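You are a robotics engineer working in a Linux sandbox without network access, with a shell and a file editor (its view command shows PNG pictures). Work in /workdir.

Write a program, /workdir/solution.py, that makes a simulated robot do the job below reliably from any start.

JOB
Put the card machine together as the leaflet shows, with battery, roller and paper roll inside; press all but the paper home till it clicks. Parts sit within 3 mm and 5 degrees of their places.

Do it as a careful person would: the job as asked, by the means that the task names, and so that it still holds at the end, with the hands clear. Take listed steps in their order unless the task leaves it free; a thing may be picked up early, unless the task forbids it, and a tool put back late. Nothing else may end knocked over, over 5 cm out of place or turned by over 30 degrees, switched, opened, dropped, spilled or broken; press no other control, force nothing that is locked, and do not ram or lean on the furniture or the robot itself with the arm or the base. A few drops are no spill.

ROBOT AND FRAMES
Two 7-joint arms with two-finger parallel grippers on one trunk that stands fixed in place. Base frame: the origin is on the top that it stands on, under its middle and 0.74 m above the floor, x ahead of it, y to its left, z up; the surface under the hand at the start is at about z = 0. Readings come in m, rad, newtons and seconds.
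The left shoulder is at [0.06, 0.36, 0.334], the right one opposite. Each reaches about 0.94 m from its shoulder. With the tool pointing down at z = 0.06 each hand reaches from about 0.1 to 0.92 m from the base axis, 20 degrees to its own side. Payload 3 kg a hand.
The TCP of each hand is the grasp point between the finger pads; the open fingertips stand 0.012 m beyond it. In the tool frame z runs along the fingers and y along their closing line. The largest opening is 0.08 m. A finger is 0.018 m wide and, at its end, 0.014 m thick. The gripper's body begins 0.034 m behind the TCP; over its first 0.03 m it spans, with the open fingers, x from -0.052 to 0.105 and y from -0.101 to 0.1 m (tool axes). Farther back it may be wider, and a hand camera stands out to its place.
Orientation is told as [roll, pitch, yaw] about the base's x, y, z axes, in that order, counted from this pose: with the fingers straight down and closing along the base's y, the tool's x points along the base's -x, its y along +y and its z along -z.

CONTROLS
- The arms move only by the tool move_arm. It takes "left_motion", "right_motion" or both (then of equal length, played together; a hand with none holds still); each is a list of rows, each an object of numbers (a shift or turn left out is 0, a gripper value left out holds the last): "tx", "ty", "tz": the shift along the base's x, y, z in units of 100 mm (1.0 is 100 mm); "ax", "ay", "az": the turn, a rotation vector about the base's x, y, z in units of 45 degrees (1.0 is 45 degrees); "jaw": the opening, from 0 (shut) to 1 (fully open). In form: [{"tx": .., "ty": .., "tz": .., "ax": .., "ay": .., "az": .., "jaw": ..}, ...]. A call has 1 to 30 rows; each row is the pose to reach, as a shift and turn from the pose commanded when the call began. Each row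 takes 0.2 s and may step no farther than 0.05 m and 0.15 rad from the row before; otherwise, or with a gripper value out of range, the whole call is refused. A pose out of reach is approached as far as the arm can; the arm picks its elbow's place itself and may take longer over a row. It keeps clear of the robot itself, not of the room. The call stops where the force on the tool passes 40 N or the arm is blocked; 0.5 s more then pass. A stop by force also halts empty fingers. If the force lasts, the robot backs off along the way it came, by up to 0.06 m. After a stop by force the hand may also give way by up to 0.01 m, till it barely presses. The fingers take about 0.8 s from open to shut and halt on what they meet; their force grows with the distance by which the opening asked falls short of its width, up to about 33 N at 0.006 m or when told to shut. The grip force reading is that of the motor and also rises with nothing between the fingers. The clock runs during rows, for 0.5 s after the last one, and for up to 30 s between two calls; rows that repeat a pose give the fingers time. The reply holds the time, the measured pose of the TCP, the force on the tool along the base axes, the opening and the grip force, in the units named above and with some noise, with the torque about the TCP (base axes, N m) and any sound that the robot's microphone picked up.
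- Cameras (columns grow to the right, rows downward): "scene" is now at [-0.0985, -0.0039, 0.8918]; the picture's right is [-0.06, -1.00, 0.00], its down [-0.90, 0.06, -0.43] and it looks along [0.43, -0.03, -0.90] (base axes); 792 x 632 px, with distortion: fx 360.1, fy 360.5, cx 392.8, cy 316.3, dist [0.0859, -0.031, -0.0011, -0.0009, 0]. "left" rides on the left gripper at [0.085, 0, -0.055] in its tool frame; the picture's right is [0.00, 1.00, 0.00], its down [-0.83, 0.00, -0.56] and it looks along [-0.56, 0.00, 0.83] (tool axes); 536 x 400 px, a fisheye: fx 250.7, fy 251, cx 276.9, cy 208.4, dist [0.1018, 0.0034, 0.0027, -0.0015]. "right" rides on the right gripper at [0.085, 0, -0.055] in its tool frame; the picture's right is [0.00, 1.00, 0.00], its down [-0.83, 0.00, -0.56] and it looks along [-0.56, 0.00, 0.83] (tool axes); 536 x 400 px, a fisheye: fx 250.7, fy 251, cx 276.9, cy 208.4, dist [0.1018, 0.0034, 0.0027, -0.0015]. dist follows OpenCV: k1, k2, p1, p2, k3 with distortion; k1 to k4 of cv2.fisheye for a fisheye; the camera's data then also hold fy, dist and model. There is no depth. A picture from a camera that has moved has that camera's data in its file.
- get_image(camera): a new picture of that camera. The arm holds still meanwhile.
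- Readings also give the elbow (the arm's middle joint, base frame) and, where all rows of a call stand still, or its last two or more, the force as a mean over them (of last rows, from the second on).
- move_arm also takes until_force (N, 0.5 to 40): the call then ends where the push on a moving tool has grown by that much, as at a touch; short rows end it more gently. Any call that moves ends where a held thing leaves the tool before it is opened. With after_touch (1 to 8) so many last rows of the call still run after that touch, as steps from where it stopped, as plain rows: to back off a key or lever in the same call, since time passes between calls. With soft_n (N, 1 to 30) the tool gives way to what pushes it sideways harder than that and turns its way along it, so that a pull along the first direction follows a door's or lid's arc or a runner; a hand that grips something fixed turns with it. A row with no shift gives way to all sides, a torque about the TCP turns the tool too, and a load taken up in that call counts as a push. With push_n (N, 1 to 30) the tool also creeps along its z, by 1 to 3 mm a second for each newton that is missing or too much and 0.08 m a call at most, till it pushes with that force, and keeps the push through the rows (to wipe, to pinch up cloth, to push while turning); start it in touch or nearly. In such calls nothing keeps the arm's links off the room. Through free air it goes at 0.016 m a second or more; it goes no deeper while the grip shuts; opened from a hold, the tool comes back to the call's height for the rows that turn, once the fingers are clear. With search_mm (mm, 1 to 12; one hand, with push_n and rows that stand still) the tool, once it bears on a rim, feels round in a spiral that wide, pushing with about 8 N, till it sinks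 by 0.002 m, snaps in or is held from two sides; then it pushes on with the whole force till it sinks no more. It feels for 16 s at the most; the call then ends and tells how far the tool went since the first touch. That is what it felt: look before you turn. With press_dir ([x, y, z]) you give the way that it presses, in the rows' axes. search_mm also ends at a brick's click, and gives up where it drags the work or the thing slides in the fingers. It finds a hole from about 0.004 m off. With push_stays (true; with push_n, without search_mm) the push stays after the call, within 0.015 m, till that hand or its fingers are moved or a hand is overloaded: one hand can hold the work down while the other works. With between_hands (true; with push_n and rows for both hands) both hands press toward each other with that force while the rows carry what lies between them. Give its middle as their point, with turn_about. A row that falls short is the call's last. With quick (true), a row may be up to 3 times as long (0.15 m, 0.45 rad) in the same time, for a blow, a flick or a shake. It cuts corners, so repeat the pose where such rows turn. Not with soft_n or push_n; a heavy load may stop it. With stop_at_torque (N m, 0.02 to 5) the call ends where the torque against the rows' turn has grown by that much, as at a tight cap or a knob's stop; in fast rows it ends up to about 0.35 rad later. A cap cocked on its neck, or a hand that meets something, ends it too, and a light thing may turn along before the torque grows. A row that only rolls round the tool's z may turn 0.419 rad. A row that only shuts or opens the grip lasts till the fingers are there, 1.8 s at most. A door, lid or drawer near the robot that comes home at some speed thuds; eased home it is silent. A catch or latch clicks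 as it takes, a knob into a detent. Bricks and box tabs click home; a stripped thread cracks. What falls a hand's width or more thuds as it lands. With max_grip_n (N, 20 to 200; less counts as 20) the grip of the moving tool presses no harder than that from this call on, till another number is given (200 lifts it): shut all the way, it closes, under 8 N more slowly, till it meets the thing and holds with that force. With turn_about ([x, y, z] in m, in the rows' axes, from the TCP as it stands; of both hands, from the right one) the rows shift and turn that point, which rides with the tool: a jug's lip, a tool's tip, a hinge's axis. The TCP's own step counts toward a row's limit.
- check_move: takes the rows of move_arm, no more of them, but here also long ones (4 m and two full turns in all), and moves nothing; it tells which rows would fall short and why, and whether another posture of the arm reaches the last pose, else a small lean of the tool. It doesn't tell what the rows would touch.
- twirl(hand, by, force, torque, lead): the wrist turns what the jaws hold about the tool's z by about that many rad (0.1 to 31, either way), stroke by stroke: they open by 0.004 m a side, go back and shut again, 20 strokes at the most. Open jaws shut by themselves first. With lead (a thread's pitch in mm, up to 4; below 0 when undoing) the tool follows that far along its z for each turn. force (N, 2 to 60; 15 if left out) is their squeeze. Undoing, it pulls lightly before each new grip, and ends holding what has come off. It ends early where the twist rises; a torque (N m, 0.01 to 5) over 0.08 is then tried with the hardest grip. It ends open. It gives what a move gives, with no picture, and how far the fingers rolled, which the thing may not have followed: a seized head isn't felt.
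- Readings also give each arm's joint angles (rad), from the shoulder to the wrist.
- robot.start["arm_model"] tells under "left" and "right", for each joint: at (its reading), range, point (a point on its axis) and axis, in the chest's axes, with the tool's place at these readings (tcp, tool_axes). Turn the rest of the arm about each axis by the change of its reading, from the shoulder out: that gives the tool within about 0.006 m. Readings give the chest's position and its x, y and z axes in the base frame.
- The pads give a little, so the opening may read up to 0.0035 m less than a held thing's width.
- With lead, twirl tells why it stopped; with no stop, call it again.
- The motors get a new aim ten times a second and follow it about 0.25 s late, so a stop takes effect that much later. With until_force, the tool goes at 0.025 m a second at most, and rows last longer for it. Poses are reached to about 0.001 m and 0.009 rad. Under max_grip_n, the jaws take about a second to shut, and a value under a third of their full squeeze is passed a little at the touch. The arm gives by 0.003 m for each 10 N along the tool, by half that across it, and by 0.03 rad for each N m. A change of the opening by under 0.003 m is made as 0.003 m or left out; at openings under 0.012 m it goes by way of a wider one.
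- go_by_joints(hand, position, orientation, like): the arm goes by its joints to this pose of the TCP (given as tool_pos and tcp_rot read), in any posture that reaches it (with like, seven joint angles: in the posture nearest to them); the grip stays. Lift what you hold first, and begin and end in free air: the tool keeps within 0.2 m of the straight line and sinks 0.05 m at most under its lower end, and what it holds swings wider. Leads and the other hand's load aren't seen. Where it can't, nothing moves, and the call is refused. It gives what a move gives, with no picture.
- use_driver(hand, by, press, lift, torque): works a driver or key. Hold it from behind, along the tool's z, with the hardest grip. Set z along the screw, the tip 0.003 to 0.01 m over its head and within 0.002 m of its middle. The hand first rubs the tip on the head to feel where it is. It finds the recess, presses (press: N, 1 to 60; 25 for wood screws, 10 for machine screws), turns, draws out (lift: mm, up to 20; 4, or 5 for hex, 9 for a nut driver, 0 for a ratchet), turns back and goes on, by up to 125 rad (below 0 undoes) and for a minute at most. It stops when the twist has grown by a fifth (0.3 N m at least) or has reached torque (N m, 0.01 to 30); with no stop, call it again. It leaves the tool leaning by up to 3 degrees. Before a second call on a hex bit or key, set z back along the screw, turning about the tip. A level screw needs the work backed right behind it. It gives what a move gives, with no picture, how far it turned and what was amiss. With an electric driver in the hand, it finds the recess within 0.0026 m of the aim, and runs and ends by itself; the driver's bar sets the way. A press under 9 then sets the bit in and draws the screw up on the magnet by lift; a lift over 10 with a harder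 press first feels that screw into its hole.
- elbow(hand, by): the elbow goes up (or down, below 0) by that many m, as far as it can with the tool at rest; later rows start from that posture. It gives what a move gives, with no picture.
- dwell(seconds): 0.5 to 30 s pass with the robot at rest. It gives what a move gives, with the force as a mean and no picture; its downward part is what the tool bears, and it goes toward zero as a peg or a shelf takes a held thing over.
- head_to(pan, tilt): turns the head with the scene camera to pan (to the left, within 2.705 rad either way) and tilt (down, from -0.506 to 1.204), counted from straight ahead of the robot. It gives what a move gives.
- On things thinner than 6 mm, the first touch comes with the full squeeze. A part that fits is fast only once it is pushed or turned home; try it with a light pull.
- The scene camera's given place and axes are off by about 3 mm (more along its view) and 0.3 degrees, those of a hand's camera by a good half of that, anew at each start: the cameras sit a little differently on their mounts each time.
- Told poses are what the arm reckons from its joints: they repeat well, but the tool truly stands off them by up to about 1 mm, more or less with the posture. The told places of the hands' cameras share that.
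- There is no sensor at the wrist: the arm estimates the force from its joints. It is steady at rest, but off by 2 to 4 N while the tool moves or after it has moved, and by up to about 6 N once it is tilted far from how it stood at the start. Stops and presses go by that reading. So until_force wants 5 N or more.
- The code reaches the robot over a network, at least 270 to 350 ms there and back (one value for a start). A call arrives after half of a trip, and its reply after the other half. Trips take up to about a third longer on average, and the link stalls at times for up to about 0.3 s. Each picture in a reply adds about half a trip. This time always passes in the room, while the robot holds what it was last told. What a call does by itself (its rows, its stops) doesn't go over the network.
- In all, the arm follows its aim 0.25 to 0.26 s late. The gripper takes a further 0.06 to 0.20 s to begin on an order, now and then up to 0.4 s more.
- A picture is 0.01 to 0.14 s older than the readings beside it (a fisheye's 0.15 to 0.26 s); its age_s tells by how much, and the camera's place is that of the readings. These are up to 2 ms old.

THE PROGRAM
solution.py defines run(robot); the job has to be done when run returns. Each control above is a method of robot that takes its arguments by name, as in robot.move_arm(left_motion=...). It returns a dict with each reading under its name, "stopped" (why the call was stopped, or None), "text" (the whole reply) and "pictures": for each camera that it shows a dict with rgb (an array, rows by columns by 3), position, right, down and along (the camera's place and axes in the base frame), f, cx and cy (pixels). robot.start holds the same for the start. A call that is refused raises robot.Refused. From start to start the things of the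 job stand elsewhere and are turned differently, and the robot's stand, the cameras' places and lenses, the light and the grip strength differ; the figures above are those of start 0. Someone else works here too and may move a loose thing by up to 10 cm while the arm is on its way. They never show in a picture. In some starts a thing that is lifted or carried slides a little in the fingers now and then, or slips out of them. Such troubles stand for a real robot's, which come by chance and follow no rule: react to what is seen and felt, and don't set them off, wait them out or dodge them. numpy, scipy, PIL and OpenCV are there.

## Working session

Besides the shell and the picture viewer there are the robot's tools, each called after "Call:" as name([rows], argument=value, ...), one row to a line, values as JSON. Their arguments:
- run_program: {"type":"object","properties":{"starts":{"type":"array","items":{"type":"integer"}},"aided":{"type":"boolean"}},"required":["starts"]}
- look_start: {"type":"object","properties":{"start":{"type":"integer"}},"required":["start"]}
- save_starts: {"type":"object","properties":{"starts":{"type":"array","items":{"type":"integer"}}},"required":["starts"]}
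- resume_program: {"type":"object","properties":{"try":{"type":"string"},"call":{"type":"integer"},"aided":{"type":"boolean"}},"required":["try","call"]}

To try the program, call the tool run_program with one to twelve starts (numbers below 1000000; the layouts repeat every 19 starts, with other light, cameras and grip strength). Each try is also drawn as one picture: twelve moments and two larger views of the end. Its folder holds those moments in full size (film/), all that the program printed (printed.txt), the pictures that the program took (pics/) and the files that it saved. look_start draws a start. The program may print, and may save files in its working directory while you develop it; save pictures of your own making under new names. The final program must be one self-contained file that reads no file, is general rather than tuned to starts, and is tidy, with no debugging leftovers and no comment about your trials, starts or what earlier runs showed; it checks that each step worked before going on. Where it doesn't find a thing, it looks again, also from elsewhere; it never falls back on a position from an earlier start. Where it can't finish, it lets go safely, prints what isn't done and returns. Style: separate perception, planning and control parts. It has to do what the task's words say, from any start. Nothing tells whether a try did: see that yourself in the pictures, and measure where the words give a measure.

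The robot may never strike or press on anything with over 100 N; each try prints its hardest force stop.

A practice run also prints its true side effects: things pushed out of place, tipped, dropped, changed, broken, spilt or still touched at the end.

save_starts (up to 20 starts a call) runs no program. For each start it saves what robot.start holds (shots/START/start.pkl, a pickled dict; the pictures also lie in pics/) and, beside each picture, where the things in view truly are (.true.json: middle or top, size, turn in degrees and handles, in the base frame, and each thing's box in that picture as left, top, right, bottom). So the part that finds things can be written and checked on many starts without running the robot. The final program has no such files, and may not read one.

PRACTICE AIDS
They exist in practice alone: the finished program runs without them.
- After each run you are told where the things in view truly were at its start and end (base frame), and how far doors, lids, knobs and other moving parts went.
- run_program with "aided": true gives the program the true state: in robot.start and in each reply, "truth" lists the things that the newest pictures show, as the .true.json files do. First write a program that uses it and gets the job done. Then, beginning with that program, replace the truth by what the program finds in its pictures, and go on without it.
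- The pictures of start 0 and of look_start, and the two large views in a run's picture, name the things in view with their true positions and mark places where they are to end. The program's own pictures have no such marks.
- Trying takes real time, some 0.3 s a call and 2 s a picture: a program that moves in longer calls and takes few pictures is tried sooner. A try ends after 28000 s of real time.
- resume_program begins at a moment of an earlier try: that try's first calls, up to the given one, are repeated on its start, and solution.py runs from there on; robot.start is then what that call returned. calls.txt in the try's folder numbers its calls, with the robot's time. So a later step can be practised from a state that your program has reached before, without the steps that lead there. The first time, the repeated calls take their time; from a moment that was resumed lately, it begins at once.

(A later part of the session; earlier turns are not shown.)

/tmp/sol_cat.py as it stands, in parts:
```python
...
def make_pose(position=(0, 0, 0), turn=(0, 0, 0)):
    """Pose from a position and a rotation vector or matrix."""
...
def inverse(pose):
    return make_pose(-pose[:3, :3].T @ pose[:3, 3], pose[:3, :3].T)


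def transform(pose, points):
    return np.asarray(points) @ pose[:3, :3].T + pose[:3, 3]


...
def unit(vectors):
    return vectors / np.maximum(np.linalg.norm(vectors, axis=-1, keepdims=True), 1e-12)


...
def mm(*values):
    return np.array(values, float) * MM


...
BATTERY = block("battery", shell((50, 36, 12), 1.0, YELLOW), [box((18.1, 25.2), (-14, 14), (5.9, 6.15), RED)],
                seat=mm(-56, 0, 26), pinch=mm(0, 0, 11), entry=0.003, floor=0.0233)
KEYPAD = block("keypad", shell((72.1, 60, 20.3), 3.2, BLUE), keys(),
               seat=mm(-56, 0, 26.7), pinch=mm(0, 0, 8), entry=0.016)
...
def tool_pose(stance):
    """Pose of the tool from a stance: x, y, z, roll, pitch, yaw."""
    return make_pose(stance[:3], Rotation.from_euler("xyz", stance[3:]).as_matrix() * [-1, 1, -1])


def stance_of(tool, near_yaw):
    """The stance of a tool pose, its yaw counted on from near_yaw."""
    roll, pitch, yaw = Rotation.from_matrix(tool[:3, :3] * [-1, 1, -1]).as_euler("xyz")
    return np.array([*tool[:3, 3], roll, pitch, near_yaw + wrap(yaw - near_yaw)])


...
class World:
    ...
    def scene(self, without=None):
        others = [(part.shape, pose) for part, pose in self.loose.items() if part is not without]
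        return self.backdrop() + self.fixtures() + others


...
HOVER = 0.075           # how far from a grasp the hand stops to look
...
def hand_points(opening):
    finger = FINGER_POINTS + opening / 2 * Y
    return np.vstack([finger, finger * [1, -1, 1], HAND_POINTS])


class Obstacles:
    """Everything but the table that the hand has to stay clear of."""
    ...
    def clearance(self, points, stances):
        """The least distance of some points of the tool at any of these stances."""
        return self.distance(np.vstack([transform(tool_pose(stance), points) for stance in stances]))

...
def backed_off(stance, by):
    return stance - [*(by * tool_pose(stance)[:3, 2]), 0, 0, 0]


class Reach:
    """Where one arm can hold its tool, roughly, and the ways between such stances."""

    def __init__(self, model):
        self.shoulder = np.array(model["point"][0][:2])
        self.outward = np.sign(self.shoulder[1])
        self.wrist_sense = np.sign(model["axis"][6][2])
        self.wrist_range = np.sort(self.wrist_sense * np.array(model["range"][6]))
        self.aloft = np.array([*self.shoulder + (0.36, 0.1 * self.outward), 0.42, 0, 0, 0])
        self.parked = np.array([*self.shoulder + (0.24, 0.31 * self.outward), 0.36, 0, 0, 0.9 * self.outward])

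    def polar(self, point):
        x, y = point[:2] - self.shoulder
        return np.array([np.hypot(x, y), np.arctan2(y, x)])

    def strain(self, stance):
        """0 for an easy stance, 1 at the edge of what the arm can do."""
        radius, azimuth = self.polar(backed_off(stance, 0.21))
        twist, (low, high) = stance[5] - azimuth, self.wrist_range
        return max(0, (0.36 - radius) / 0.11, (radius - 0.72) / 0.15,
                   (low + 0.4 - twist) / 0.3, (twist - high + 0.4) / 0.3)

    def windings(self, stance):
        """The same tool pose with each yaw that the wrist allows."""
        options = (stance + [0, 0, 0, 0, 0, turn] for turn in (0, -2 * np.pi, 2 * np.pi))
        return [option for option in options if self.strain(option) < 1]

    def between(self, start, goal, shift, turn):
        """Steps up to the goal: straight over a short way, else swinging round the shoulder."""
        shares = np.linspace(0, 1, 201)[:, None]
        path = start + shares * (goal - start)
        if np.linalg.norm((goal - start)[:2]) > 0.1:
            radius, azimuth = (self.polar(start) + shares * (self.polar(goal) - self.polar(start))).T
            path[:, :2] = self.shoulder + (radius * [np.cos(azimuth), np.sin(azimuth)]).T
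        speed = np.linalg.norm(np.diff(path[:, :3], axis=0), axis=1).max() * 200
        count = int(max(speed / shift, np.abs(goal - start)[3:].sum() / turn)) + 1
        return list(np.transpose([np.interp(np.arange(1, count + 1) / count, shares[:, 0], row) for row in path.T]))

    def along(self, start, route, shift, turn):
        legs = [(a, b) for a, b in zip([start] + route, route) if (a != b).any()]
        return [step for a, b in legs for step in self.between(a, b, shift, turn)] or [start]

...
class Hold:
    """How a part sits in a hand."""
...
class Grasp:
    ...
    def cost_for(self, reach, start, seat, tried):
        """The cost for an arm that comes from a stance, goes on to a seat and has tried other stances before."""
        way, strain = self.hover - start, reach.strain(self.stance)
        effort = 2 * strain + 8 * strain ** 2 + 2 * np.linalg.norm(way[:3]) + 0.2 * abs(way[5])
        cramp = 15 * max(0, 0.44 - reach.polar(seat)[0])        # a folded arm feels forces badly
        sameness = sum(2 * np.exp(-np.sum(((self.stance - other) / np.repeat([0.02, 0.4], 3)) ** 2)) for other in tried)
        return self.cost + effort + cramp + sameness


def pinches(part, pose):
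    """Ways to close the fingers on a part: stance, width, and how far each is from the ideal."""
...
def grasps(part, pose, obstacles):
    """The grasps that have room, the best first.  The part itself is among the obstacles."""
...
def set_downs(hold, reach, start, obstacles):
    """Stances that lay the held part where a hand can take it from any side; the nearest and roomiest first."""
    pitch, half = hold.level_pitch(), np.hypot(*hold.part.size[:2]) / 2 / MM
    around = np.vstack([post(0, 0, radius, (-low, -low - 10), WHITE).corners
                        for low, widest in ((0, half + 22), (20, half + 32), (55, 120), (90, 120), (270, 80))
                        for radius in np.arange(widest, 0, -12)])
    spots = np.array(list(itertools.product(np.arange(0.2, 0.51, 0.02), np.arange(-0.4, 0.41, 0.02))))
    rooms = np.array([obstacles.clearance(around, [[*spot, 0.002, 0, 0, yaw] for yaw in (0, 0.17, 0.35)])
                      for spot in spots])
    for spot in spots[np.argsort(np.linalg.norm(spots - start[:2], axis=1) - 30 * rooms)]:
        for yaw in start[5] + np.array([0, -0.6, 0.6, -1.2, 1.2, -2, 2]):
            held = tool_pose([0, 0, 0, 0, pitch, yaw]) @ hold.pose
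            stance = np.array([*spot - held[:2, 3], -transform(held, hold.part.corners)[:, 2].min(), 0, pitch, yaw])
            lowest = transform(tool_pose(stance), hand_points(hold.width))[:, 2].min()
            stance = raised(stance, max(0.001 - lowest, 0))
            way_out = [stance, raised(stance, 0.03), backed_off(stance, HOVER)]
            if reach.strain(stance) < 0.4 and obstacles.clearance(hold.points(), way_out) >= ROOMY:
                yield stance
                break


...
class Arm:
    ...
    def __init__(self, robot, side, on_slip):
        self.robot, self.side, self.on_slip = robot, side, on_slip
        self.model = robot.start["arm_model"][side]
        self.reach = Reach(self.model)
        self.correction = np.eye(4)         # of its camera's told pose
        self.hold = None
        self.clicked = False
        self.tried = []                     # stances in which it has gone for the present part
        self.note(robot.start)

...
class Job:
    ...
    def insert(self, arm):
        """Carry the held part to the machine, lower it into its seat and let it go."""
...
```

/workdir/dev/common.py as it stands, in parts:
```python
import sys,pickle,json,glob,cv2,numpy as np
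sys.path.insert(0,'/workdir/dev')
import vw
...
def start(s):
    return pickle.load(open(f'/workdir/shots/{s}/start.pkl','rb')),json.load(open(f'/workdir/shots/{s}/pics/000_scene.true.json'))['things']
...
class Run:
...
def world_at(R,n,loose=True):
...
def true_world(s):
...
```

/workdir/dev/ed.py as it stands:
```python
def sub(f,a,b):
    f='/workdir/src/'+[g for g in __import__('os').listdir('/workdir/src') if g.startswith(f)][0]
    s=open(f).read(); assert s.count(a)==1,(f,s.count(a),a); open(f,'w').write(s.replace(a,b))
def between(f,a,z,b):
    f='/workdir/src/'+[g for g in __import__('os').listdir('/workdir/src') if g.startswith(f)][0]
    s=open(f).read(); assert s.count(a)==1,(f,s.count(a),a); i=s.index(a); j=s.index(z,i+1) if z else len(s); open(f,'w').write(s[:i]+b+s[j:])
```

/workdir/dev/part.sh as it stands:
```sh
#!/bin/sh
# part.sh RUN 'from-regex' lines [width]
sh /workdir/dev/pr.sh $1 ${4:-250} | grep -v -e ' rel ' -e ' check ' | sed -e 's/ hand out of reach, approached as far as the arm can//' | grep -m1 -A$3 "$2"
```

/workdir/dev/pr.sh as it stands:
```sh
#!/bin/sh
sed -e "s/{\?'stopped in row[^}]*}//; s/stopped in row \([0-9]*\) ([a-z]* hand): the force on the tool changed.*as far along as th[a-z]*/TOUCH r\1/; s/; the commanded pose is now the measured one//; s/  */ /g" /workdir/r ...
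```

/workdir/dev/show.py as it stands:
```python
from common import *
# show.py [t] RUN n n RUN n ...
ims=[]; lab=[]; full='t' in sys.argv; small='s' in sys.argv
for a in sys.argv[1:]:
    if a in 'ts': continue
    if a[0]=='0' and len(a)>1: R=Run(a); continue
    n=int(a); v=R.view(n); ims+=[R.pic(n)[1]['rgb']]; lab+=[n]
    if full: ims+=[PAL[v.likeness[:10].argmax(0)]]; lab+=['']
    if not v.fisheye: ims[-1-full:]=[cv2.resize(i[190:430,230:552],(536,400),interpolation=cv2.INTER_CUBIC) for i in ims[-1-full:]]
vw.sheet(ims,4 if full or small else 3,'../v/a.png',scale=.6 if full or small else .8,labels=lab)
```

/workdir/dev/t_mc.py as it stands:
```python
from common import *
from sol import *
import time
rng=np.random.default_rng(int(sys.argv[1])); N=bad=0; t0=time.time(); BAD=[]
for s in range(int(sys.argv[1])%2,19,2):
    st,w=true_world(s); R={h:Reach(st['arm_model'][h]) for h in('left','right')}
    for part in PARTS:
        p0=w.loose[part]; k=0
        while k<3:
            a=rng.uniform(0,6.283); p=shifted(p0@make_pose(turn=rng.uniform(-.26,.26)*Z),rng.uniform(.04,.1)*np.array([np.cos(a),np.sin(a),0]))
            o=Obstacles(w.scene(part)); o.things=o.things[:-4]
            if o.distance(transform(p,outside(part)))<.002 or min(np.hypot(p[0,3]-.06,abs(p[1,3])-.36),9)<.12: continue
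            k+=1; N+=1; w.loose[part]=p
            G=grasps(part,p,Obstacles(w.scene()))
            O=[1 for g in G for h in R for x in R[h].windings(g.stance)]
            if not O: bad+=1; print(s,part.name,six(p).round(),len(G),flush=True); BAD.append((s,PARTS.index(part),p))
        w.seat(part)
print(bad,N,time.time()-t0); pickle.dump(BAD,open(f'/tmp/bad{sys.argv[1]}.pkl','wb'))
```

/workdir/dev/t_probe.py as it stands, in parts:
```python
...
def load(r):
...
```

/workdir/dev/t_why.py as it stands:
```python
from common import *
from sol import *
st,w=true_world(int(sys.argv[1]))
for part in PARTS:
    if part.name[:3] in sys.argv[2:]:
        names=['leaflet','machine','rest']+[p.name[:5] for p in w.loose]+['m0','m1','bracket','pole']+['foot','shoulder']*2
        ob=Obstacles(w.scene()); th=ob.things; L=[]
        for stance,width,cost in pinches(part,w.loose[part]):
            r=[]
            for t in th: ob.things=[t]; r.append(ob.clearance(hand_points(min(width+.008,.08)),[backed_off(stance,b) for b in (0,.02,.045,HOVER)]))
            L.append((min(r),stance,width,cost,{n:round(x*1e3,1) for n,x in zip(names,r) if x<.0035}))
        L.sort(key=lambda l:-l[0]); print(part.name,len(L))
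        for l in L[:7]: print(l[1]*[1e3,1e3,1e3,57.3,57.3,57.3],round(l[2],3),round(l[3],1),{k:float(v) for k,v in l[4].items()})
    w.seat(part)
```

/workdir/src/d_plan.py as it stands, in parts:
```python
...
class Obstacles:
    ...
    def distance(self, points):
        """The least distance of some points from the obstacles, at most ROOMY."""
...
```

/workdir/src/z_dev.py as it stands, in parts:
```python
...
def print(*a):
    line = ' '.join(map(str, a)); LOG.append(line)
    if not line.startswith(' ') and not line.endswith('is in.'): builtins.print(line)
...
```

```bash
cd /workdir/dev && cat > /tmp/e7.py <<'EOF'
import sys; sys.path.insert(0,'/workdir/dev')
from ed import *
between('d','class Reach:','    def windings(','''class Reach:
    """Where one arm can hold its tool with the elbow up, and the ways between such stances."""

    def __init__(self, model, chest):
        shoulder, elbow, wrist = np.array(model["point"])[[1, 3, 5]]
        hand, axis = model["tcp"] - wrist, model["axis"][6]
        self.shoulder = shoulder + chest
        self.upper_arm, self.forearm = np.linalg.norm([elbow - shoulder, wrist - elbow], axis=1)
        self.crook = np.arccos(abs(unit(wrist - elbow) @ model["axis"][4]))
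        self.hand_length, self.hand_offset = abs(hand @ axis), np.linalg.norm(np.cross(hand, axis))
        self.wrist_sense = np.sign(axis[2])
        self.wrist_range = np.sort(self.wrist_sense * np.array(model["range"][6]))
        self.outward = np.sign(shoulder[1])
        self.aloft = np.array([*shoulder[:2] + (0.36, 0.1 * self.outward), 0.42, 0, 0, 0])
        self.parked = np.array([*shoulder[:2] + (0.24, 0.31 * self.outward), 0.36, 0, 0, 0.9 * self.outward])

    def polar(self, point):
        x, y = point[:2] - self.shoulder[:2]
        return np.array([np.hypot(x, y), np.arctan2(y, x)])

    def strain(self, stance):
        """0 for an easy stance, 1 where the elbow, the wrist's bend or its twist is at its end."""
        ahead = tool_pose(stance)[:3, 2]
        heel = stance[:3] - self.hand_length * ahead - self.shoulder
        wrist = heel - self.hand_offset * unit(heel - (heel @ ahead) * ahead)
        span, away = np.linalg.norm(wrist), unit(wrist * [1, 1, 0])
        cosine = (span ** 2 + self.forearm ** 2 - self.upper_arm ** 2) / (2 * span * self.forearm)
        slant = np.arccos(-wrist[2] / span) - np.arccos(min(cosine, 1)) - self.crook        # of the forearm
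        bend, sideways = slant - np.arctan2(ahead @ away, -ahead[2]), np.arcsin(ahead @ np.cross(Z, away))
        twist, (low, high) = stance[5] - np.arctan2(away[1], away[0]), self.wrist_range
        return max((0.28 - span) / 0.07, (span - 0.64) / 0.075, (low + 0.4 - twist) / 0.3, (twist - high + 0.4) / 0.3,
                   np.clip(1 - bend / 0.35, 0, 1) * np.hypot(min(bend, 0), sideways) / 0.55)

''')
sub('e','Reach(self.model)','Reach(self.model, robot.start["chest position"])')
sub('d','if reach.strain(stance) < 0.4 and','if max(map(reach.strain, way_out)) < 0.4 and')
sub('d','way, strain = self.hover - start, reach.strain(self.stance)','way, strain = self.hover - start, max(map(reach.strain, (self.stance, self.hover)))')
EOF
python /tmp/e7.py; sed -i "s/Reach(st\['arm_model'\]\[h\])/Reach(st['arm_model'][h],st['chest position'])/" t_plan.py t_mc.py; cat > t_strain.py <<'EOF'
from common import *
from sol import *
rows=[]
for d in sorted(glob.glob('/workdir/runs/01[23]*')):
    log=pickle.load(open(d+'/log.pkl','rb')); st=log[0][2]; R={h:Reach(st['arm_model'][h],st['chest position']) for h in('left','right')}
    for n,e in enumerate(log[:600 if '38' not in d else 160]):
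        if e[0]=='move_arm' and e[2]:
            h='left' if 'left_motion' in e[1] else 'right'; r=e[2]; q=r[h+'_joint angles']; p=r[h+'_tool_pos']
            s=stance_of(tool_pose([*p,*r[h+'_tcp_rot']]),R[h].polar(np.array(p))[1]+R[h].wrist_sense*q[6])
            m=np.array(st['arm_model'][h]['range']); marg=np.minimum(q-m[:,0],m[:,1]-q); marg[3]=min(marg[3],q[3]-.467)
            rows.append((R[h].strain(s),any('reach' in k for k in r),marg.min(),marg.argmin()+1,d[-11:],n,s))
print(vars(R['left']))
for lo,hi in((0,.1),(.1,.3),(.3,.5),(.5,.7),(.7,.9),(.9,1),(1,1.1),(1.1,9)):
    x=[r for r in rows if lo<=r[0]<hi]; print(lo,hi,len(x),'short',sum(r[1] for r in x),'near limit',sum(r[2]<.05 for r in x))
for r in [r for r in rows if (r[1] or r[2]<.03) and r[0]<.85][:14]+[r for r in rows if not r[1] and r[0]>1.0][::6][:12]: print(round(r[0],2),r[1],round(r[2],2),*r[3:])
EOF
python t_strain.py
```

```text
{'shoulder': array([0.06, 0.36, 0.33]), 'upper_arm': np.float64(0.32667079759292844), 'forearm': np.float64(0.39276187442265825), 'crook': np.float64(0.21156476254103182), 'hand_length': np.float64(0.207), 'hand_offset': np.float64(0.08801693018959476), 'wrist_sense': np.float64(1.0), 'wrist_range': array([-3.65,  2.08]), 'outward': np.float64(1.0), 'aloft': array([0.42, 0.46, 0.42, 0.  , 0.  , 0.  ]), 'parked': array([0.3 , 0.67, 0.36, 0.  , 0.  , 0.9 ])}
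0 0.1 3892 short 0 near limit 1
0.1 0.3 170 short 0 near limit 1
0.3 0.5 103 short 2 near limit 5
0.5 0.7 47 short 0 near limit 2
0.7 0.9 60 short 0 near limit 2
0.9 1 28 short 3 near limit 3
1 1.1 51 short 17 near limit 27
1.1 9 89 short 6 near limit 26
0.13 False 0.01 7 013_start38 125 [ 0.38 -0.    0.1   0.01 -0.83  0.56]
0.32 False 0.0 6 013_start38 155 [ 0.33  0.17  0.1   0.   -0.79 -2.03]
0.32 True 0.0 6 013_start38 156 [ 0.33  0.17  0.1   0.01 -0.79 -2.03]
0.35 True -0.0 6 013_start38 157 [ 0.32  0.18  0.1   0.01 -0.79 -2.03]
0.32 False 0.0 7 013_start41 154 [ 0.33  0.15  0.08  0.01 -0.8   0.7 ]
0.46 False 0.01 7 013_start41 258 [ 0.37  0.01  0.12  0.   -0.22  0.89]
0.56 False 0.01 7 013_start41 259 [ 0.35  0.02  0.12  0.   -0.22  0.89]
0.58 False 0.0 7 013_start41 260 [ 0.35  0.02  0.13  0.   -0.22  0.89]
0.77 False 0.01 7 013_start43 399 [ 0.29  0.21  0.04  0.   -0.57  0.44]
0.77 False 0.01 7 013_start43 400 [ 0.29  0.21  0.04  0.   -0.57  0.44]
0.0 False -0.0 3 013_start45 299 [ 0.38  0.05  0.08 -0.    0.01 -0.  ]
1.22 False 0.0 4 012_start19 172 [ 0.31 -0.39  0.1  -0.    0.13 -0.24]
1.51 False 0.0 4 012_start21 105 [ 0.3   0.43  0.1   0.    0.13 -0.88]
1.35 False 0.04 4 012_start21 265 [ 0.27 -0.19  0.11 -0.01  0.    1.74]
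1.11 False 0.5 4 012_start27 308 [ 0.43 -0.19  0.04 -0.01  0.79 -1.44]
1.49 False 0.25 4 012_start27 365 [ 0.47 -0.26  0.08  0.   -0.79 -0.6 ]
1.01 False 0.01 4 012_start28 64 [ 0.32  0.23  0.09 -0.    0.   -1.53]
1.11 False 0.28 6 013_start39 76 [ 0.25  0.06  0.1  -0.   -0.67  1.85]
1.13 False 0.6 4 013_start39 226 [0.25 0.09 0.08 0.   0.65 3.89]
1.13 False 0.0 7 013_start39 247 [ 0.2   0.16  0.14  0.   -0.78  0.75]
1.24 False 0.09 7 013_start39 269 [ 0.19  0.16  0.11  0.01 -0.79  0.74]
1.24 False 0.09 7 013_start39 296 [ 0.2   0.17  0.1  -0.01 -0.79  0.73]
1.4 False 0.07 6 013_start41 289 [ 0.44  0.17  0.11  0.   -0.79 -1.49]
```

```bash
cd /workdir/dev && sed -i 's#(0.28 - span) / 0.07#(0.28 - span) / 0.09#' ../src/d_plan.py; echo 42; sh part.sh 013_start42 'roller: DRILL' 12 170; echo 44; sh part.sh 013_start44 'keypad: DRILL' 120 150 | grep -v -e found -e TOUCH | sed 's/open 0.0.. //; s/legs . //; s/grasp keypad/g/'
```

```text
42
The roller: DRILL.
 #188 found cov:0.77@474,88,61 pri:0.65@469,-63,27 pap:0.62@211,-271,106
 #188 no grasp
 #192 found cov:0.94@475,88,61 pri:0.95@470,-63,25
 #195 tumbled [387.6 84. 16.6 -0.7 -0.1 89.9] tilt 1 0.66 18 ([0.325, 0.043, 0.041], 154.0, 150)
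 #195 no grasp
The roller: no hand can get at it.
 #200 found cov:0.69@474,87,61 pri:0.66@469,-63,27 pap:0.58@212,-271,106
 #200 no grasp
 #204 found cov:0.89@476,88,61 pri:0.96@470,-63,26
 #207 tumbled [388.6 84.1 14.5 -1.1 -0.1 90.1] tilt 1 0.6 18 ([0.325, 0.043, 0.041], 154.0, 150)
 #207 no grasp
The roller: no hand can get at it.
44
The keypad: DRILL.
 #154 g right [304.5 145.74 22.65 0. 0. 147.4 ] cost 2.6 ([0.348, 0.275, 0.011], 130.0, 180)
 #160 tumbled [264.4 136.3 53.1 -85.9 38.3 150. ] tilt 87 0.17 -227 ([0.348, 0.275, 0.011], 130.0, 180)
The keypad: it is not where it was.
 #179 g right [349.97 279.28 18.15 -0. 0. 128.98] cost 0.8 ([0.348, 0.275, 0.011], 130.0, 180)
 #184 tumbled [348.3 274.7 11.6 180. -1.1 -50.4] tilt 179 0.98 316 ([0.348, 0.275, 0.011], 130.0, 180)
 #185 g right [348.26 274.82 17.75 1.58 44.65 220.72] cost 28.4 ([0.348, 0.275, 0.011], 130.0, 180)
 #191 tumbled [348.6 275.2 11.6 179.7 0.3 -50.4] tilt 180 0.98 295 ([0.348, 0.275, 0.011], 130.0, 180)
 #192 g right [348.61 275.14 17.79 -0.49 44.44 219.32] cost 28.4 ([0.348, 0.275, 0.011], 130.0, 180)
 #196 t591.8 right {} [0.3241, 0.2538, 0.0498] [-0.012, 0.779, -2.457] F [1.4, 0.6, 0.4] gap 0.0494 stopped in row 4 (right hand): the held thing left
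The keypad: it slipped out of the fingers.
 #203 g right [324.06 253.84 18.15 0. 0. 129.72] cost 0.8 ([0.334, 0.263, 0.011], 130.0, 180)
 #209 tumbled [ 334.3 262.8 11.6 -179.7 -0.8 -50.1] tilt 179 1.0 329 ([0.334, 0.263, 0.011], 130.0, 180)
 #210 g right [327.33 257.11 17.72 1.18 44.98 220.78] cost 28.9 ([0.334, 0.263, 0.011], 130.0, 180)
 #216 tumbled [334.6 263.6 11.2 179.4 0. -49.9] tilt 179 0.99 294 ([0.334, 0.263, 0.011], 130.0, 180)
 #217 g right [327.81 257.82 17.45 -0.04 44.1 220.12] cost 28.8 ([0.334, 0.263, 0.011], 130.0, 180)
 #222 hold [ -2.13 0.12 -9.54 135.31 0.02 90.01] 0.99
 #234 g right [299.64 240.31 65.07 -0.1 -0.43 95.7 ] cost 24.8 ([0.298, 0.243, 0.03], 93.0, 90)
 #240 tumbled [298.7 243.1 29.6 89.3 -0.2 -86.2] tilt 89 0.91 223 ([0.298, 0.243, 0.03], 93.0, 90)
 #241 g right [298.99 243.22 55.64 0.71 0.23 93.85] cost 24.8 ([0.298, 0.243, 0.03], 93.0, 90)
 #246 hold [ 0.36 -0.22 -25.96 90. -0. -179.74] 0.7
 #258 g right [299.3 240.37 56.14 -0.12 0.06 3.88] cost 25.3 ([0.3, 0.241, 0.03], 93.0, 90)
 #264 tumbled [300.2 240.4 29.9 90. -0.6 -86.7] tilt 90 0.73 313 ([0.3, 0.241, 0.03], 93.0, 90)
 #265 g right [300.21 240.69 55.92 -0.58 0.02 3.28] cost 25.3 ([0.3, 0.241, 0.03], 93.0, 90)
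 #270 hold [ 0.48 0.27 -25.97 90. 0.11 -89.84] 0.81
 #282 g right [300.07 239.94 56.43 -0.34 -0.17 183.38] cost 25.3 ([0.299, 0.24, 0.03], 93.0, 90)
 #288 tumbled [299.5 240.3 28.7 89.5 0.3 -86.6] tilt 90 1.0 279 ([0.299, 0.24, 0.03], 93.0, 90)
 #289 g right [299.71 240.15 54.65 -0.34 -0.45 183.39] cost 25.3 ([0.299, 0.24, 0.03], 93.0, 90)
 #294 hold [ 0.51 0.14 -25.63 90. 0. 89.98] 0.83
 #306 g right [301.28 218.33 56. 0. -0.18 93.4 ] cost 25.7 ([0.3, 0.24, 0.03], 93.0, 90)
 #312 tumbled [299.9 240.5 29. 89.6 -0.2 -86.1] tilt 90 0.89 215 ([0.3, 0.24, 0.03], 93.0, 90)
 #313 g right [301.54 218.97 55.04 0.35 0.15 93.93] cost 25.7 ([0.3, 0.24, 0.03], 93.0, 90)
 #318 hold [ 21.83 -0.5 -24.74 90.08 -0.05 -179.61] 0.85
 #330 g right [299.97 219.72 56.44 0.18 -0.09 4.3 ] cost 25.3 ([0.3, 0.22, 0.03], 93.0, 90)
 #336 tumbled [300.9 219.6 29.8 90.3 -0.4 -86.5] tilt 90 0.76 371 ([0.3, 0.22, 0.03], 93.0, 90)
 #337 g right [300.8 219.73 55.75 -0.39 -0.27 3.52] cost 25.3 ([0.3, 0.22, 0.03], 93.0, 90)
 #342 hold [ 0.21 0.11 -25.66 90. 0.09 -90.18] 0.81
 #354 g right [300.7 219.79 55.84 0.14 -0.12 183.73] cost 25.3 ([0.299, 0.22, 0.03], 93.0, 90)
 #360 tumbled [299.7 219.6 29. -89.5 -0.2 93.7] tilt 90 0.99 276 ([0.299, 0.22, 0.03], 93.0, 90)
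 #361 g right [299.95 219.46 54.97 -0.24 -0.46 183.74] cost 25.3 ([0.299, 0.22, 0.03], 93.0, 90)
 #366 hold [ -0.12 0.21 -24.66 -89.94 0.12 -89.85] 0.86
Not done: keypad, screen, roller, paper roll, printer cover, privacy shield.
cpu 485 calls 376
```

```bash
cd /workdir/dev && sh part.sh 013_start44 '#222 hold' 4 200; grep -m3 -e '#23[0-9] check' ../runs/013_start44/dev.txt | cut -c1-200; cat > t_g.py <<'EOF'
from common import *
from sol import *
R=Run('013_start44'); n=240; w=world_at(R,n); st=R.log[0][2]; part=KEYPAD
w.loose[part]=make_pose(mm(298.7,243.1,29.6),Rotation.from_euler('xyz',[89.3,-.2,-86.2],degrees=True).as_matrix())
Re={h:Reach(st['arm_model'][h],st['chest position']) for h in('left','right')}
G=grasps(part,w.loose[part],Obstacles(w.scene()))
for g in G[:6]: print(g.stance*[1e3,1e3,1e3,57.3,57.3,57.3],round(g.cost,1),{h:[round(Re[h].strain(x),2) for x in Re[h].windings(g.stance)] for h in Re})
names=['leaflet','machine','rest']+[p.name[:5] for p in w.loose]+['m0','m1','bracket','pole']+['foot','shoulder']*2
ob=Obstacles(w.scene()); th=ob.things; L=[]
for stance,width,cost in pinches(part,w.loose[part]):
    if Hold(part,inverse(tool_pose(stance))@w.loose[part],width).cost()>10: continue
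    r=[]
    for t in th: ob.things=[t]; r.append(ob.clearance(hand_points(min(width+.008,.08)),[backed_off(stance,b) for b in (0,.02,.045,HOVER)]))
    L.append((min(r),stance,width,cost,{n:round(x*1e3,1) for n,x in zip(names,r) if x<.0035}))
L.sort(key=lambda l:-l[0]); print(len(L))
for l in L[:5]: print(l[1]*[1e3,1e3,1e3,57.3,57.3,57.3],round(l[2],3),round(l[3],1),{k:float(v) for k,v in l[4].items()})
EOF
python t_g.py
```

```text
 #222 hold [ -2.13 0.12 -9.54 135.31 0.02 90.01] 0.99
 #233 found cov:0.71@385,-219,121 scr:0.55@145,174,81 pri:0.74@187,-218,-16 pap:0.68@182,-63,14 rol:0.55@497,-75,152
 #234 grasp keypad right [299.64 240.31 65.07 -0.1 -0.43 95.7 ] open 0.038 cost 24.8 legs 3 ([0.298, 0.243, 0.03], 93.0, 90)
 #237 found scr:0.96@145,173,83
 #240 tumbled [298.7 243.1 29.6 89.3 -0.2 -86.2] tilt 89 0.91 223 ([0.298, 0.243, 0.03], 93.0, 90)
[299.01 243.21  55.6    0.7    0.2   93.81] 24.8 {'left': [], 'right': [np.float64(0.0)]}
[299.01 243.21  55.6   -0.7   -0.2  -86.21] 24.8 {'left': [np.float64(0.96)], 'right': []}
[298.29 254.    55.56   0.7    0.2   93.81] 25.3 {'left': [], 'right': [np.float64(0.0)]}
[298.29 254.    55.56  -0.7   -0.2  -86.21] 25.3 {'left': [], 'right': []}
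[299.73 232.42  55.64   0.7    0.2   93.81] 25.3 {'left': [], 'right': [np.float64(0.0)]}
[299.73 232.42  55.64  -0.7   -0.2  -86.21] 25.3 {'left': [np.float64(0.91)], 'right': []}
52
[311.16 244.02  55.45  -0.28 -43.99   3.99] 0.072 5.8 {'foot': -23.6, 'shoulder': -59.1}
[311.16 244.02  59.95  -0.28 -43.99   3.99] 0.072 7.2 {'foot': -23.6, 'shoulder': -59.1}
[ 311.16  244.02   55.45    0.28   43.99 -176.02] 0.072 5.8 {'foot': -23.6, 'shoulder': -59.1}
[ 311.16  244.02   59.95    0.28   43.99 -176.02] 0.072 7.2 {'foot': -23.6, 'shoulder': -59.1}
[308.13 243.82  55.49  -0.28 -43.99   3.99] 0.072 5.0 {'foot': -25.6, 'shoulder': -59.7}
```

```bash
cd /workdir/dev && grep -e 'tumbled' ../runs/013_start42/dev.txt | tail -9 | cut -c1-110; python show.py t 013_start42 192 195 204 188
```

```text
  #195 tumbled [387.6  84.   16.6  -0.7  -0.1  89.9] tilt 1 0.66 18 ([0.325, 0.043, 0.041], 154.0, 150)
  #207 tumbled [388.6  84.1  14.5  -1.1  -0.1  90.1] tilt 1 0.6 18 ([0.325, 0.043, 0.041], 154.0, 150)
  #219 tumbled [391.6  84.1  13.8  -1.   -0.1  89.9] tilt 1 0.54 8 ([0.325, 0.043, 0.041], 154.0, 150)
  #231 tumbled [391.4  84.4  14.   -0.2  -0.1  89.9] tilt 0 0.55 9 ([0.325, 0.043, 0.041], 154.0, 150)
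  #243 tumbled [391.2  84.2  12.9   0.9  -0.1  90. ] tilt 1 0.56 11 ([0.325, 0.043, 0.041], 154.0, 150)
  #255 tumbled [390.4  84.   11.4   0.3  -0.1  89.9] tilt 0 0.71 34 ([0.325, 0.043, 0.041], 154.0, 150)
  #267 tumbled [391.6  84.1  12.3   0.6  -0.1  89.8] tilt 1 0.6 18 ([0.325, 0.043, 0.041], 154.0, 150)
  #279 tumbled [391.7  84.1  13.    0.9  -0.1  89.8] tilt 1 0.55 9 ([0.325, 0.043, 0.041], 154.0, 150)
  #291 tumbled [391.1  83.8  10.8   0.8  -0.1  89.9] tilt 1 0.68 29 ([0.325, 0.043, 0.041], 154.0, 150)
```

View /workdir/v/a.png

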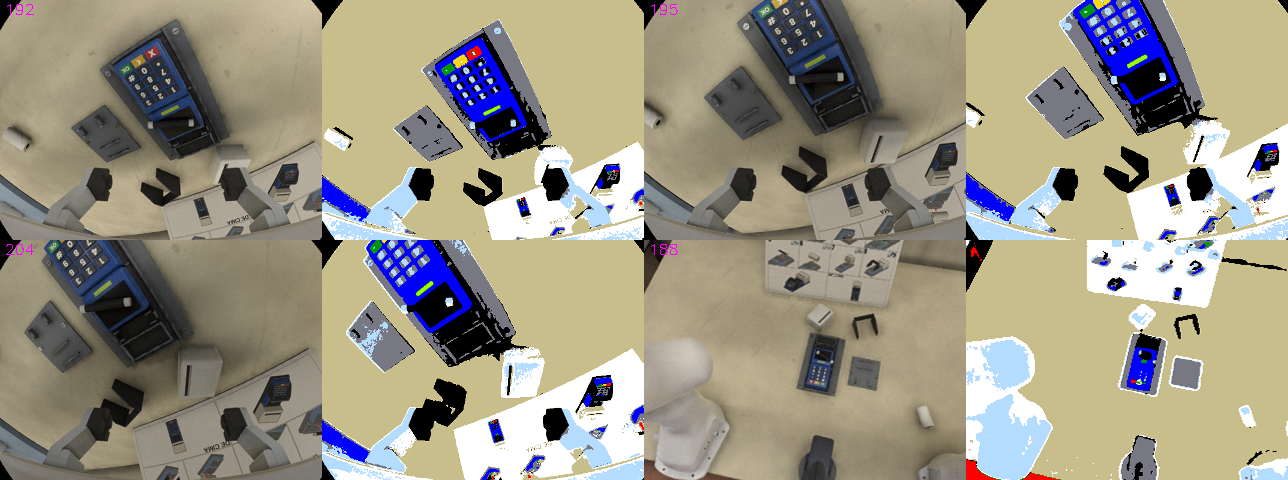

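```bash
cd /workdir/dev && echo 49; sh pr.sh 013_start49 260 | sed -n '3,22p' | grep -v -e ' rel ' -e ' hold ' | sed -e 's/ hand out of reach, approached as far as the arm can//; s/row [0-9, ]*(/(/; s/(1 is at the shoulder)//' | cut -c1-200; echo 41; sh part.sh 013_start41 'battery: DRILL' 26 170 | grep -v found; python t_plan.py 10 11; python t_why.py 11 bat
```

```text
49
 calib [270.16 1.37 -0. 0. 0. -0.02] [ 0.84 1.09 0.15 -0.07 0.03 0.02]
 #33 found cov:0.64@373,-289,138 key:0.36@88,218,27 scr:0.71@369,137,73 bat:0.43@87,-18,-120 pri:0.76@417,-142,109 pap:0.85@181,-256,75 rol:0.54@109,24,104
 #34 grasp battery left [105.33 -28.42 17. -0. 44.69 -30.07] open 0.056 cost 14.7 legs 3 ([0.087, -0.019, 0.006], -121.0, 0)
 #37 found key:0.81@88,214,27 bat:0.71@87,-19,-121 rol:0.90@109,22,97
 #40 tumbled [ 85.7 -18.1 2.8 -21.2 1.9 -122.6] tilt 21 0.77 115 ([0.087, -0.019, 0.006], -121.0, 0)
 #40 no grasp
The battery: no hand can get at it.
 #45 found cov:0.63@373,-288,137 key:0.36@88,218,27 scr:0.70@369,137,73 bat:0.43@87,-18,-120 pri:0.77@417,-142,109 pap:0.86@181,-256,75 rol:0.54@109,24,104
 #46 grasp battery left [ 105.58 -28.42 17. 0. -22.35 -209.76] open 0.056 cost 13.4 legs 3 ([0.087, -0.019, 0.006], -121.0, 0)
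 #49 found key:0.86@88,216,27 bat:0.93@87,-18,-122 rol:0.93@110,23,97
 #50 grasp battery left [105.02 -29.48 16.99 -0. 44.69 -31.78] open 0.056 cost 14.7 legs 4 ([0.087, -0.019, 0.006], -121.0, 0)
 #53 found key:0.80@88,215,27 bat:0.75@87,-19,-121 rol:0.92@109,23,97
 #54 grasp battery left [ 105.47 -29.98 16.99 0. -22.35 -211.27] open 0.056 cost 13.2 legs 4 ([0.087, -0.019, 0.006], -121.0, 0)
 #57 found key:0.81@88,216,27 bat:0.92@87,-18,-122 rol:0.90@110,23,97
 #58 grasp battery left [ 105.68 -29.3 16.98 0. -22.35 -211.82] open 0.056 cost 12.4 legs 3 ([0.087, -0.019, 0.006], -121.0, 0)
 #74 found cov:0.66@373,-289,137 key:0.37@88,218,27 scr:0.71@369,137,73 bat:0.93@259,144,-48 pri:0.76@417,-142,109 pap:0.88@181,-256,75 rol:0.56@109,24,104
 #75 grasp battery right [259.16 144.25 17. -0. -0. 132.25] open 0.054 cost 1.1 legs 4 ([0.259, 0.142, 0.006], -52.0, 0)
 #78 found key:0.75@86,217,26 scr:0.99@366,135,70 bat:0.98@258,143,-52 rol:0.94@108,24,97
 #79 grasp battery right [257.78 143.32 16.99 -0. 0. 128.03] open 0.054 cost 1.1 legs 3 ([0.259, 0.142, 0.006], -52.0, 0)
41
The battery: DRILL.
 #53 grasp battery left [193.33 -52.55 17. -0. -0. -12.82] open 0.068 cost 5.1 legs 3 ([0.193, -0.052, 0.006], -100.0, 180)
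 #59 tumbled [ 193.3 -52.6 4.9 179.5 0.7 -100.7] tilt 179 0.94 189 ([0.193, -0.052, 0.006], -100.0, 180)
 #60 grasp battery left [193.36 -52.65 14.16 0.74 0.53 -10.73] open 0.068 cost 46.5 legs 3 ([0.193, -0.052, 0.006], -100.0, 180)
The battery: the fingers did not close on it squarely.
 #70 grasp battery left [ 153.44 -96.74 17. 0. -0. -104.35] open 0.054 cost 2.3 legs 3 ([0.193, -0.052, 0.006], -100.0, 180)
 #76 tumbled [ 154. -97. 4.6 -179.8 -1.5 -104.2] tilt 178 0.9 162 ([0.193, -0.052, 0.006], -100.0, 180)
 #77 grasp battery left [138.26 -92.97 17.47 -2.11 44.44 -15.69] open 0.056 cost 36.2 legs 4 ([0.193, -0.052, 0.006], -100.0, 180)
 #82 tumbled [ 153.6 -97.2 5. 177.4 -0.1 -104.2] tilt 177 0.86 132 ([0.193, -0.052, 0.006], -100.0, 180)
 #83 grasp battery left [153.65 -97.24 14.01 -0.14 2.6 -14.26] open 0.068 cost 46.5 legs 3 ([0.193, -0.052, 0.006], -100.0, 180)
 #88 tumbled [ 153.8 -97.2 4.9 179.7 -0.3 -104.3] tilt 180 1.0 213 ([0.193, -0.052, 0.006], -100.0, 180)
 #89 grasp battery left [138.12 -93.15 16.52 -0.43 45.02 -14.64] open 0.056 cost 35.9 legs 3 ([0.193, -0.052, 0.006], -100.0, 180)
 #94 tumbled [ 153.6 -97.2 5.2 178.1 -0.4 -104.2] tilt 178 0.87 135 ([0.193, -0.052, 0.006], -100.0, 180)
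 #95 grasp battery left [137.94 -93.27 16.52 -0.56 46.58 -14.63] open 0.056 cost 36.2 legs 3 ([0.193, -0.052, 0.006], -100.0, 180)
 #97 t287.6 left {'until_force': 9} [0.1612, -0.1003, 0.0399] [-0.01, 0.808, -0.259] F [-0.5, -3.0, -1.9] gap 0.0558 TOUCH 
 #98 t289.3 left {'until_force': 13} [0.1579, -0.0988, 0.0363] [-0.014, 0.804, -0.253] F [-0.8, -2.8, 0.4] gap 0.0558 TOUCH 
 #99 t291.1 left {'until_force': 20} [0.154, -0.0994, 0.0344] [-0.019, 0.775, -0.255] F [0.3, -2.0, -1.4] gap 0.0558 TOUCH 
The battery: the fingers met something on their way down.
 #105 grasp battery left [ 153.43 -96.69 17. 0. 0. -104.46] open 0.054 cost 2.3 legs 3 ([0.193, -0.052, 0.006], -100.0, 180)
battery 572
[105.51 -30.12  17.     0.    44.69 -31.  ] 0.05 7.4 {'bracket': 1.2}
[105.51 -30.12  17.     0.   -22.35 149.01] 0.05 5.3 {'bracket': 1.0}
[100.89 -27.34  17.     0.    44.69 -31.  ] 0.05 5.5 {'bracket': 0.2}
[100.89 -27.34  21.5    0.    44.69 -31.  ] 0.05 8.3 {'bracket': 0.2}
[ 96.26 -24.56  22.53   0.   -33.23 149.01] 0.05 8.1 {'bracket': -1.1}
[102.45   6.72  17.     0.    44.69  59.  ] 0.036 8.6 {'rolle': -2.1, 'bracket': -2.0}
[100.89 -27.34  17.     0.   -22.35 149.01] 0.05 3.9 {'bracket': -3.1}Traceback (most recent call last):
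  File "/workdir/dev/t_plan.py", line 17, in <module>
    c,h,x,g=O[0]; rt=next(R[h].clear_routes(R[h].parked,backed_off(x,HOVER),Obstacles(w.scene()),hand_points(.08)),None)
                     ~~~~^^^^^^^^^^^^^^^^^^^^^^^^^^^^^^^^^^^^^^^^^^^^^^^^^^^^^^^^^^^^^^^^^^^^^^^^^^^^^^^^^^^^^^^^^^^^^^^
  File "/tmp/sol_cat.py", line 1009, in clear_routes
    steps = self.along(start, route, 0.015, 0.12)
  File "/tmp/sol_cat.py", line 993, in along
    return [step for a, b in legs for step in self.between(a, b, shift, turn)] or [start]
                                              ~~~~~~~~~~~~^^^^^^^^^^^^^^^^^^^
  File "/tmp/sol_cat.py", line 986, in between
    path[:, :2] = self.shoulder + (radius * [np.cos(azimuth), np.sin(azimuth)]).T
                  ~~~~~~~~~~~~~~^~~~~~~~~~~~~~~~~~~~~~~~~~~~~~~~~~~~~~~~~~~~~~~~~
ValueError: operands could not be broadcast together with shapes (3,) (201,2) 
```

```bash
cd /workdir/dev && sed -i 's/path\[:, :2\] = self.shoulder + /path[:, :2] = self.shoulder[:2] + /' ../src/d_plan.py && cat > t_g.py <<'EOF'
from common import *
from sol import *
import sol
st,w=true_world(11); part=BATTERY
sol.PITCHES=np.arange(-.91,.92,.065); sol.SLIDES=np.arange(-.675,.7,.075)
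ob=Obstacles(w.scene(part)); L=[]
for stance,width,cost in pinches(part,w.loose[part]):
    P=hand_points(min(width+.008,.08)); r=ob.clearance(P,[backed_off(stance,b) for b in (0,.02,.045,HOVER)])
    L.append((r,stance,width,cost,P))
L.sort(key=lambda l:-l[0])
for l in L[:10]:
    d=[ob.distance(p[None]) for p in transform(tool_pose(l[1]),l[4])]
    print(round(l[0]*1e3,1),l[1]*[1e3,1e3,1e3,57.3,57.3,57.3],round(l[2],3),round(l[3],1),l[4][np.argmin(d)]*1e3,round(min(d)*1e3,1))
EOF
python t_g.py; python show.py 013_start49 37 40 49 57 0
```

```text
4.8 [100.89 -27.34  21.5   -0.    48.42 -31.  ] 0.05 8.5 [ 75.  -6. -40.] 4.8
4.7 [107.83 -31.52  17.     0.   -29.8  149.01] 0.05 7.6 [112. -10. -48.] 4.7
4.6 [105.51 -30.12  17.     0.   -29.8  149.01] 0.05 6.0 [-54.  10. -48.] 4.6
4.1 [103.2  -28.73  21.5   -0.    48.42 -31.  ] 0.05 9.5 [-52.  18. -40.] 4.1
3.2 [107.83 -31.52  17.     0.   -26.07 149.01] 0.05 7.2 [-54.  10. -48.] 3.2
3.1 [107.83 -31.52  17.     0.   -22.35 149.01] 0.05 6.7 [-54.  10. -48.] 3.1
2.9 [100.89 -27.34  17.    -0.    48.42 -31.  ] 0.05 5.8 [ 88.29 -10.   -48.  ] 2.9
2.9 [103.2  -28.73  17.    -0.    48.42 -31.  ] 0.05 6.3 [ 88.29 -10.   -48.  ] 2.9
2.5 [ 98.57 -25.95  17.    -0.    48.42 -31.  ] 0.05 5.4 [ 75.  -6. -40.] 2.5
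2.5 [ 98.57 -25.95  21.5   -0.    48.42 -31.  ] 0.05 8.3 [ 75.  -6. -40.] 2.5
```

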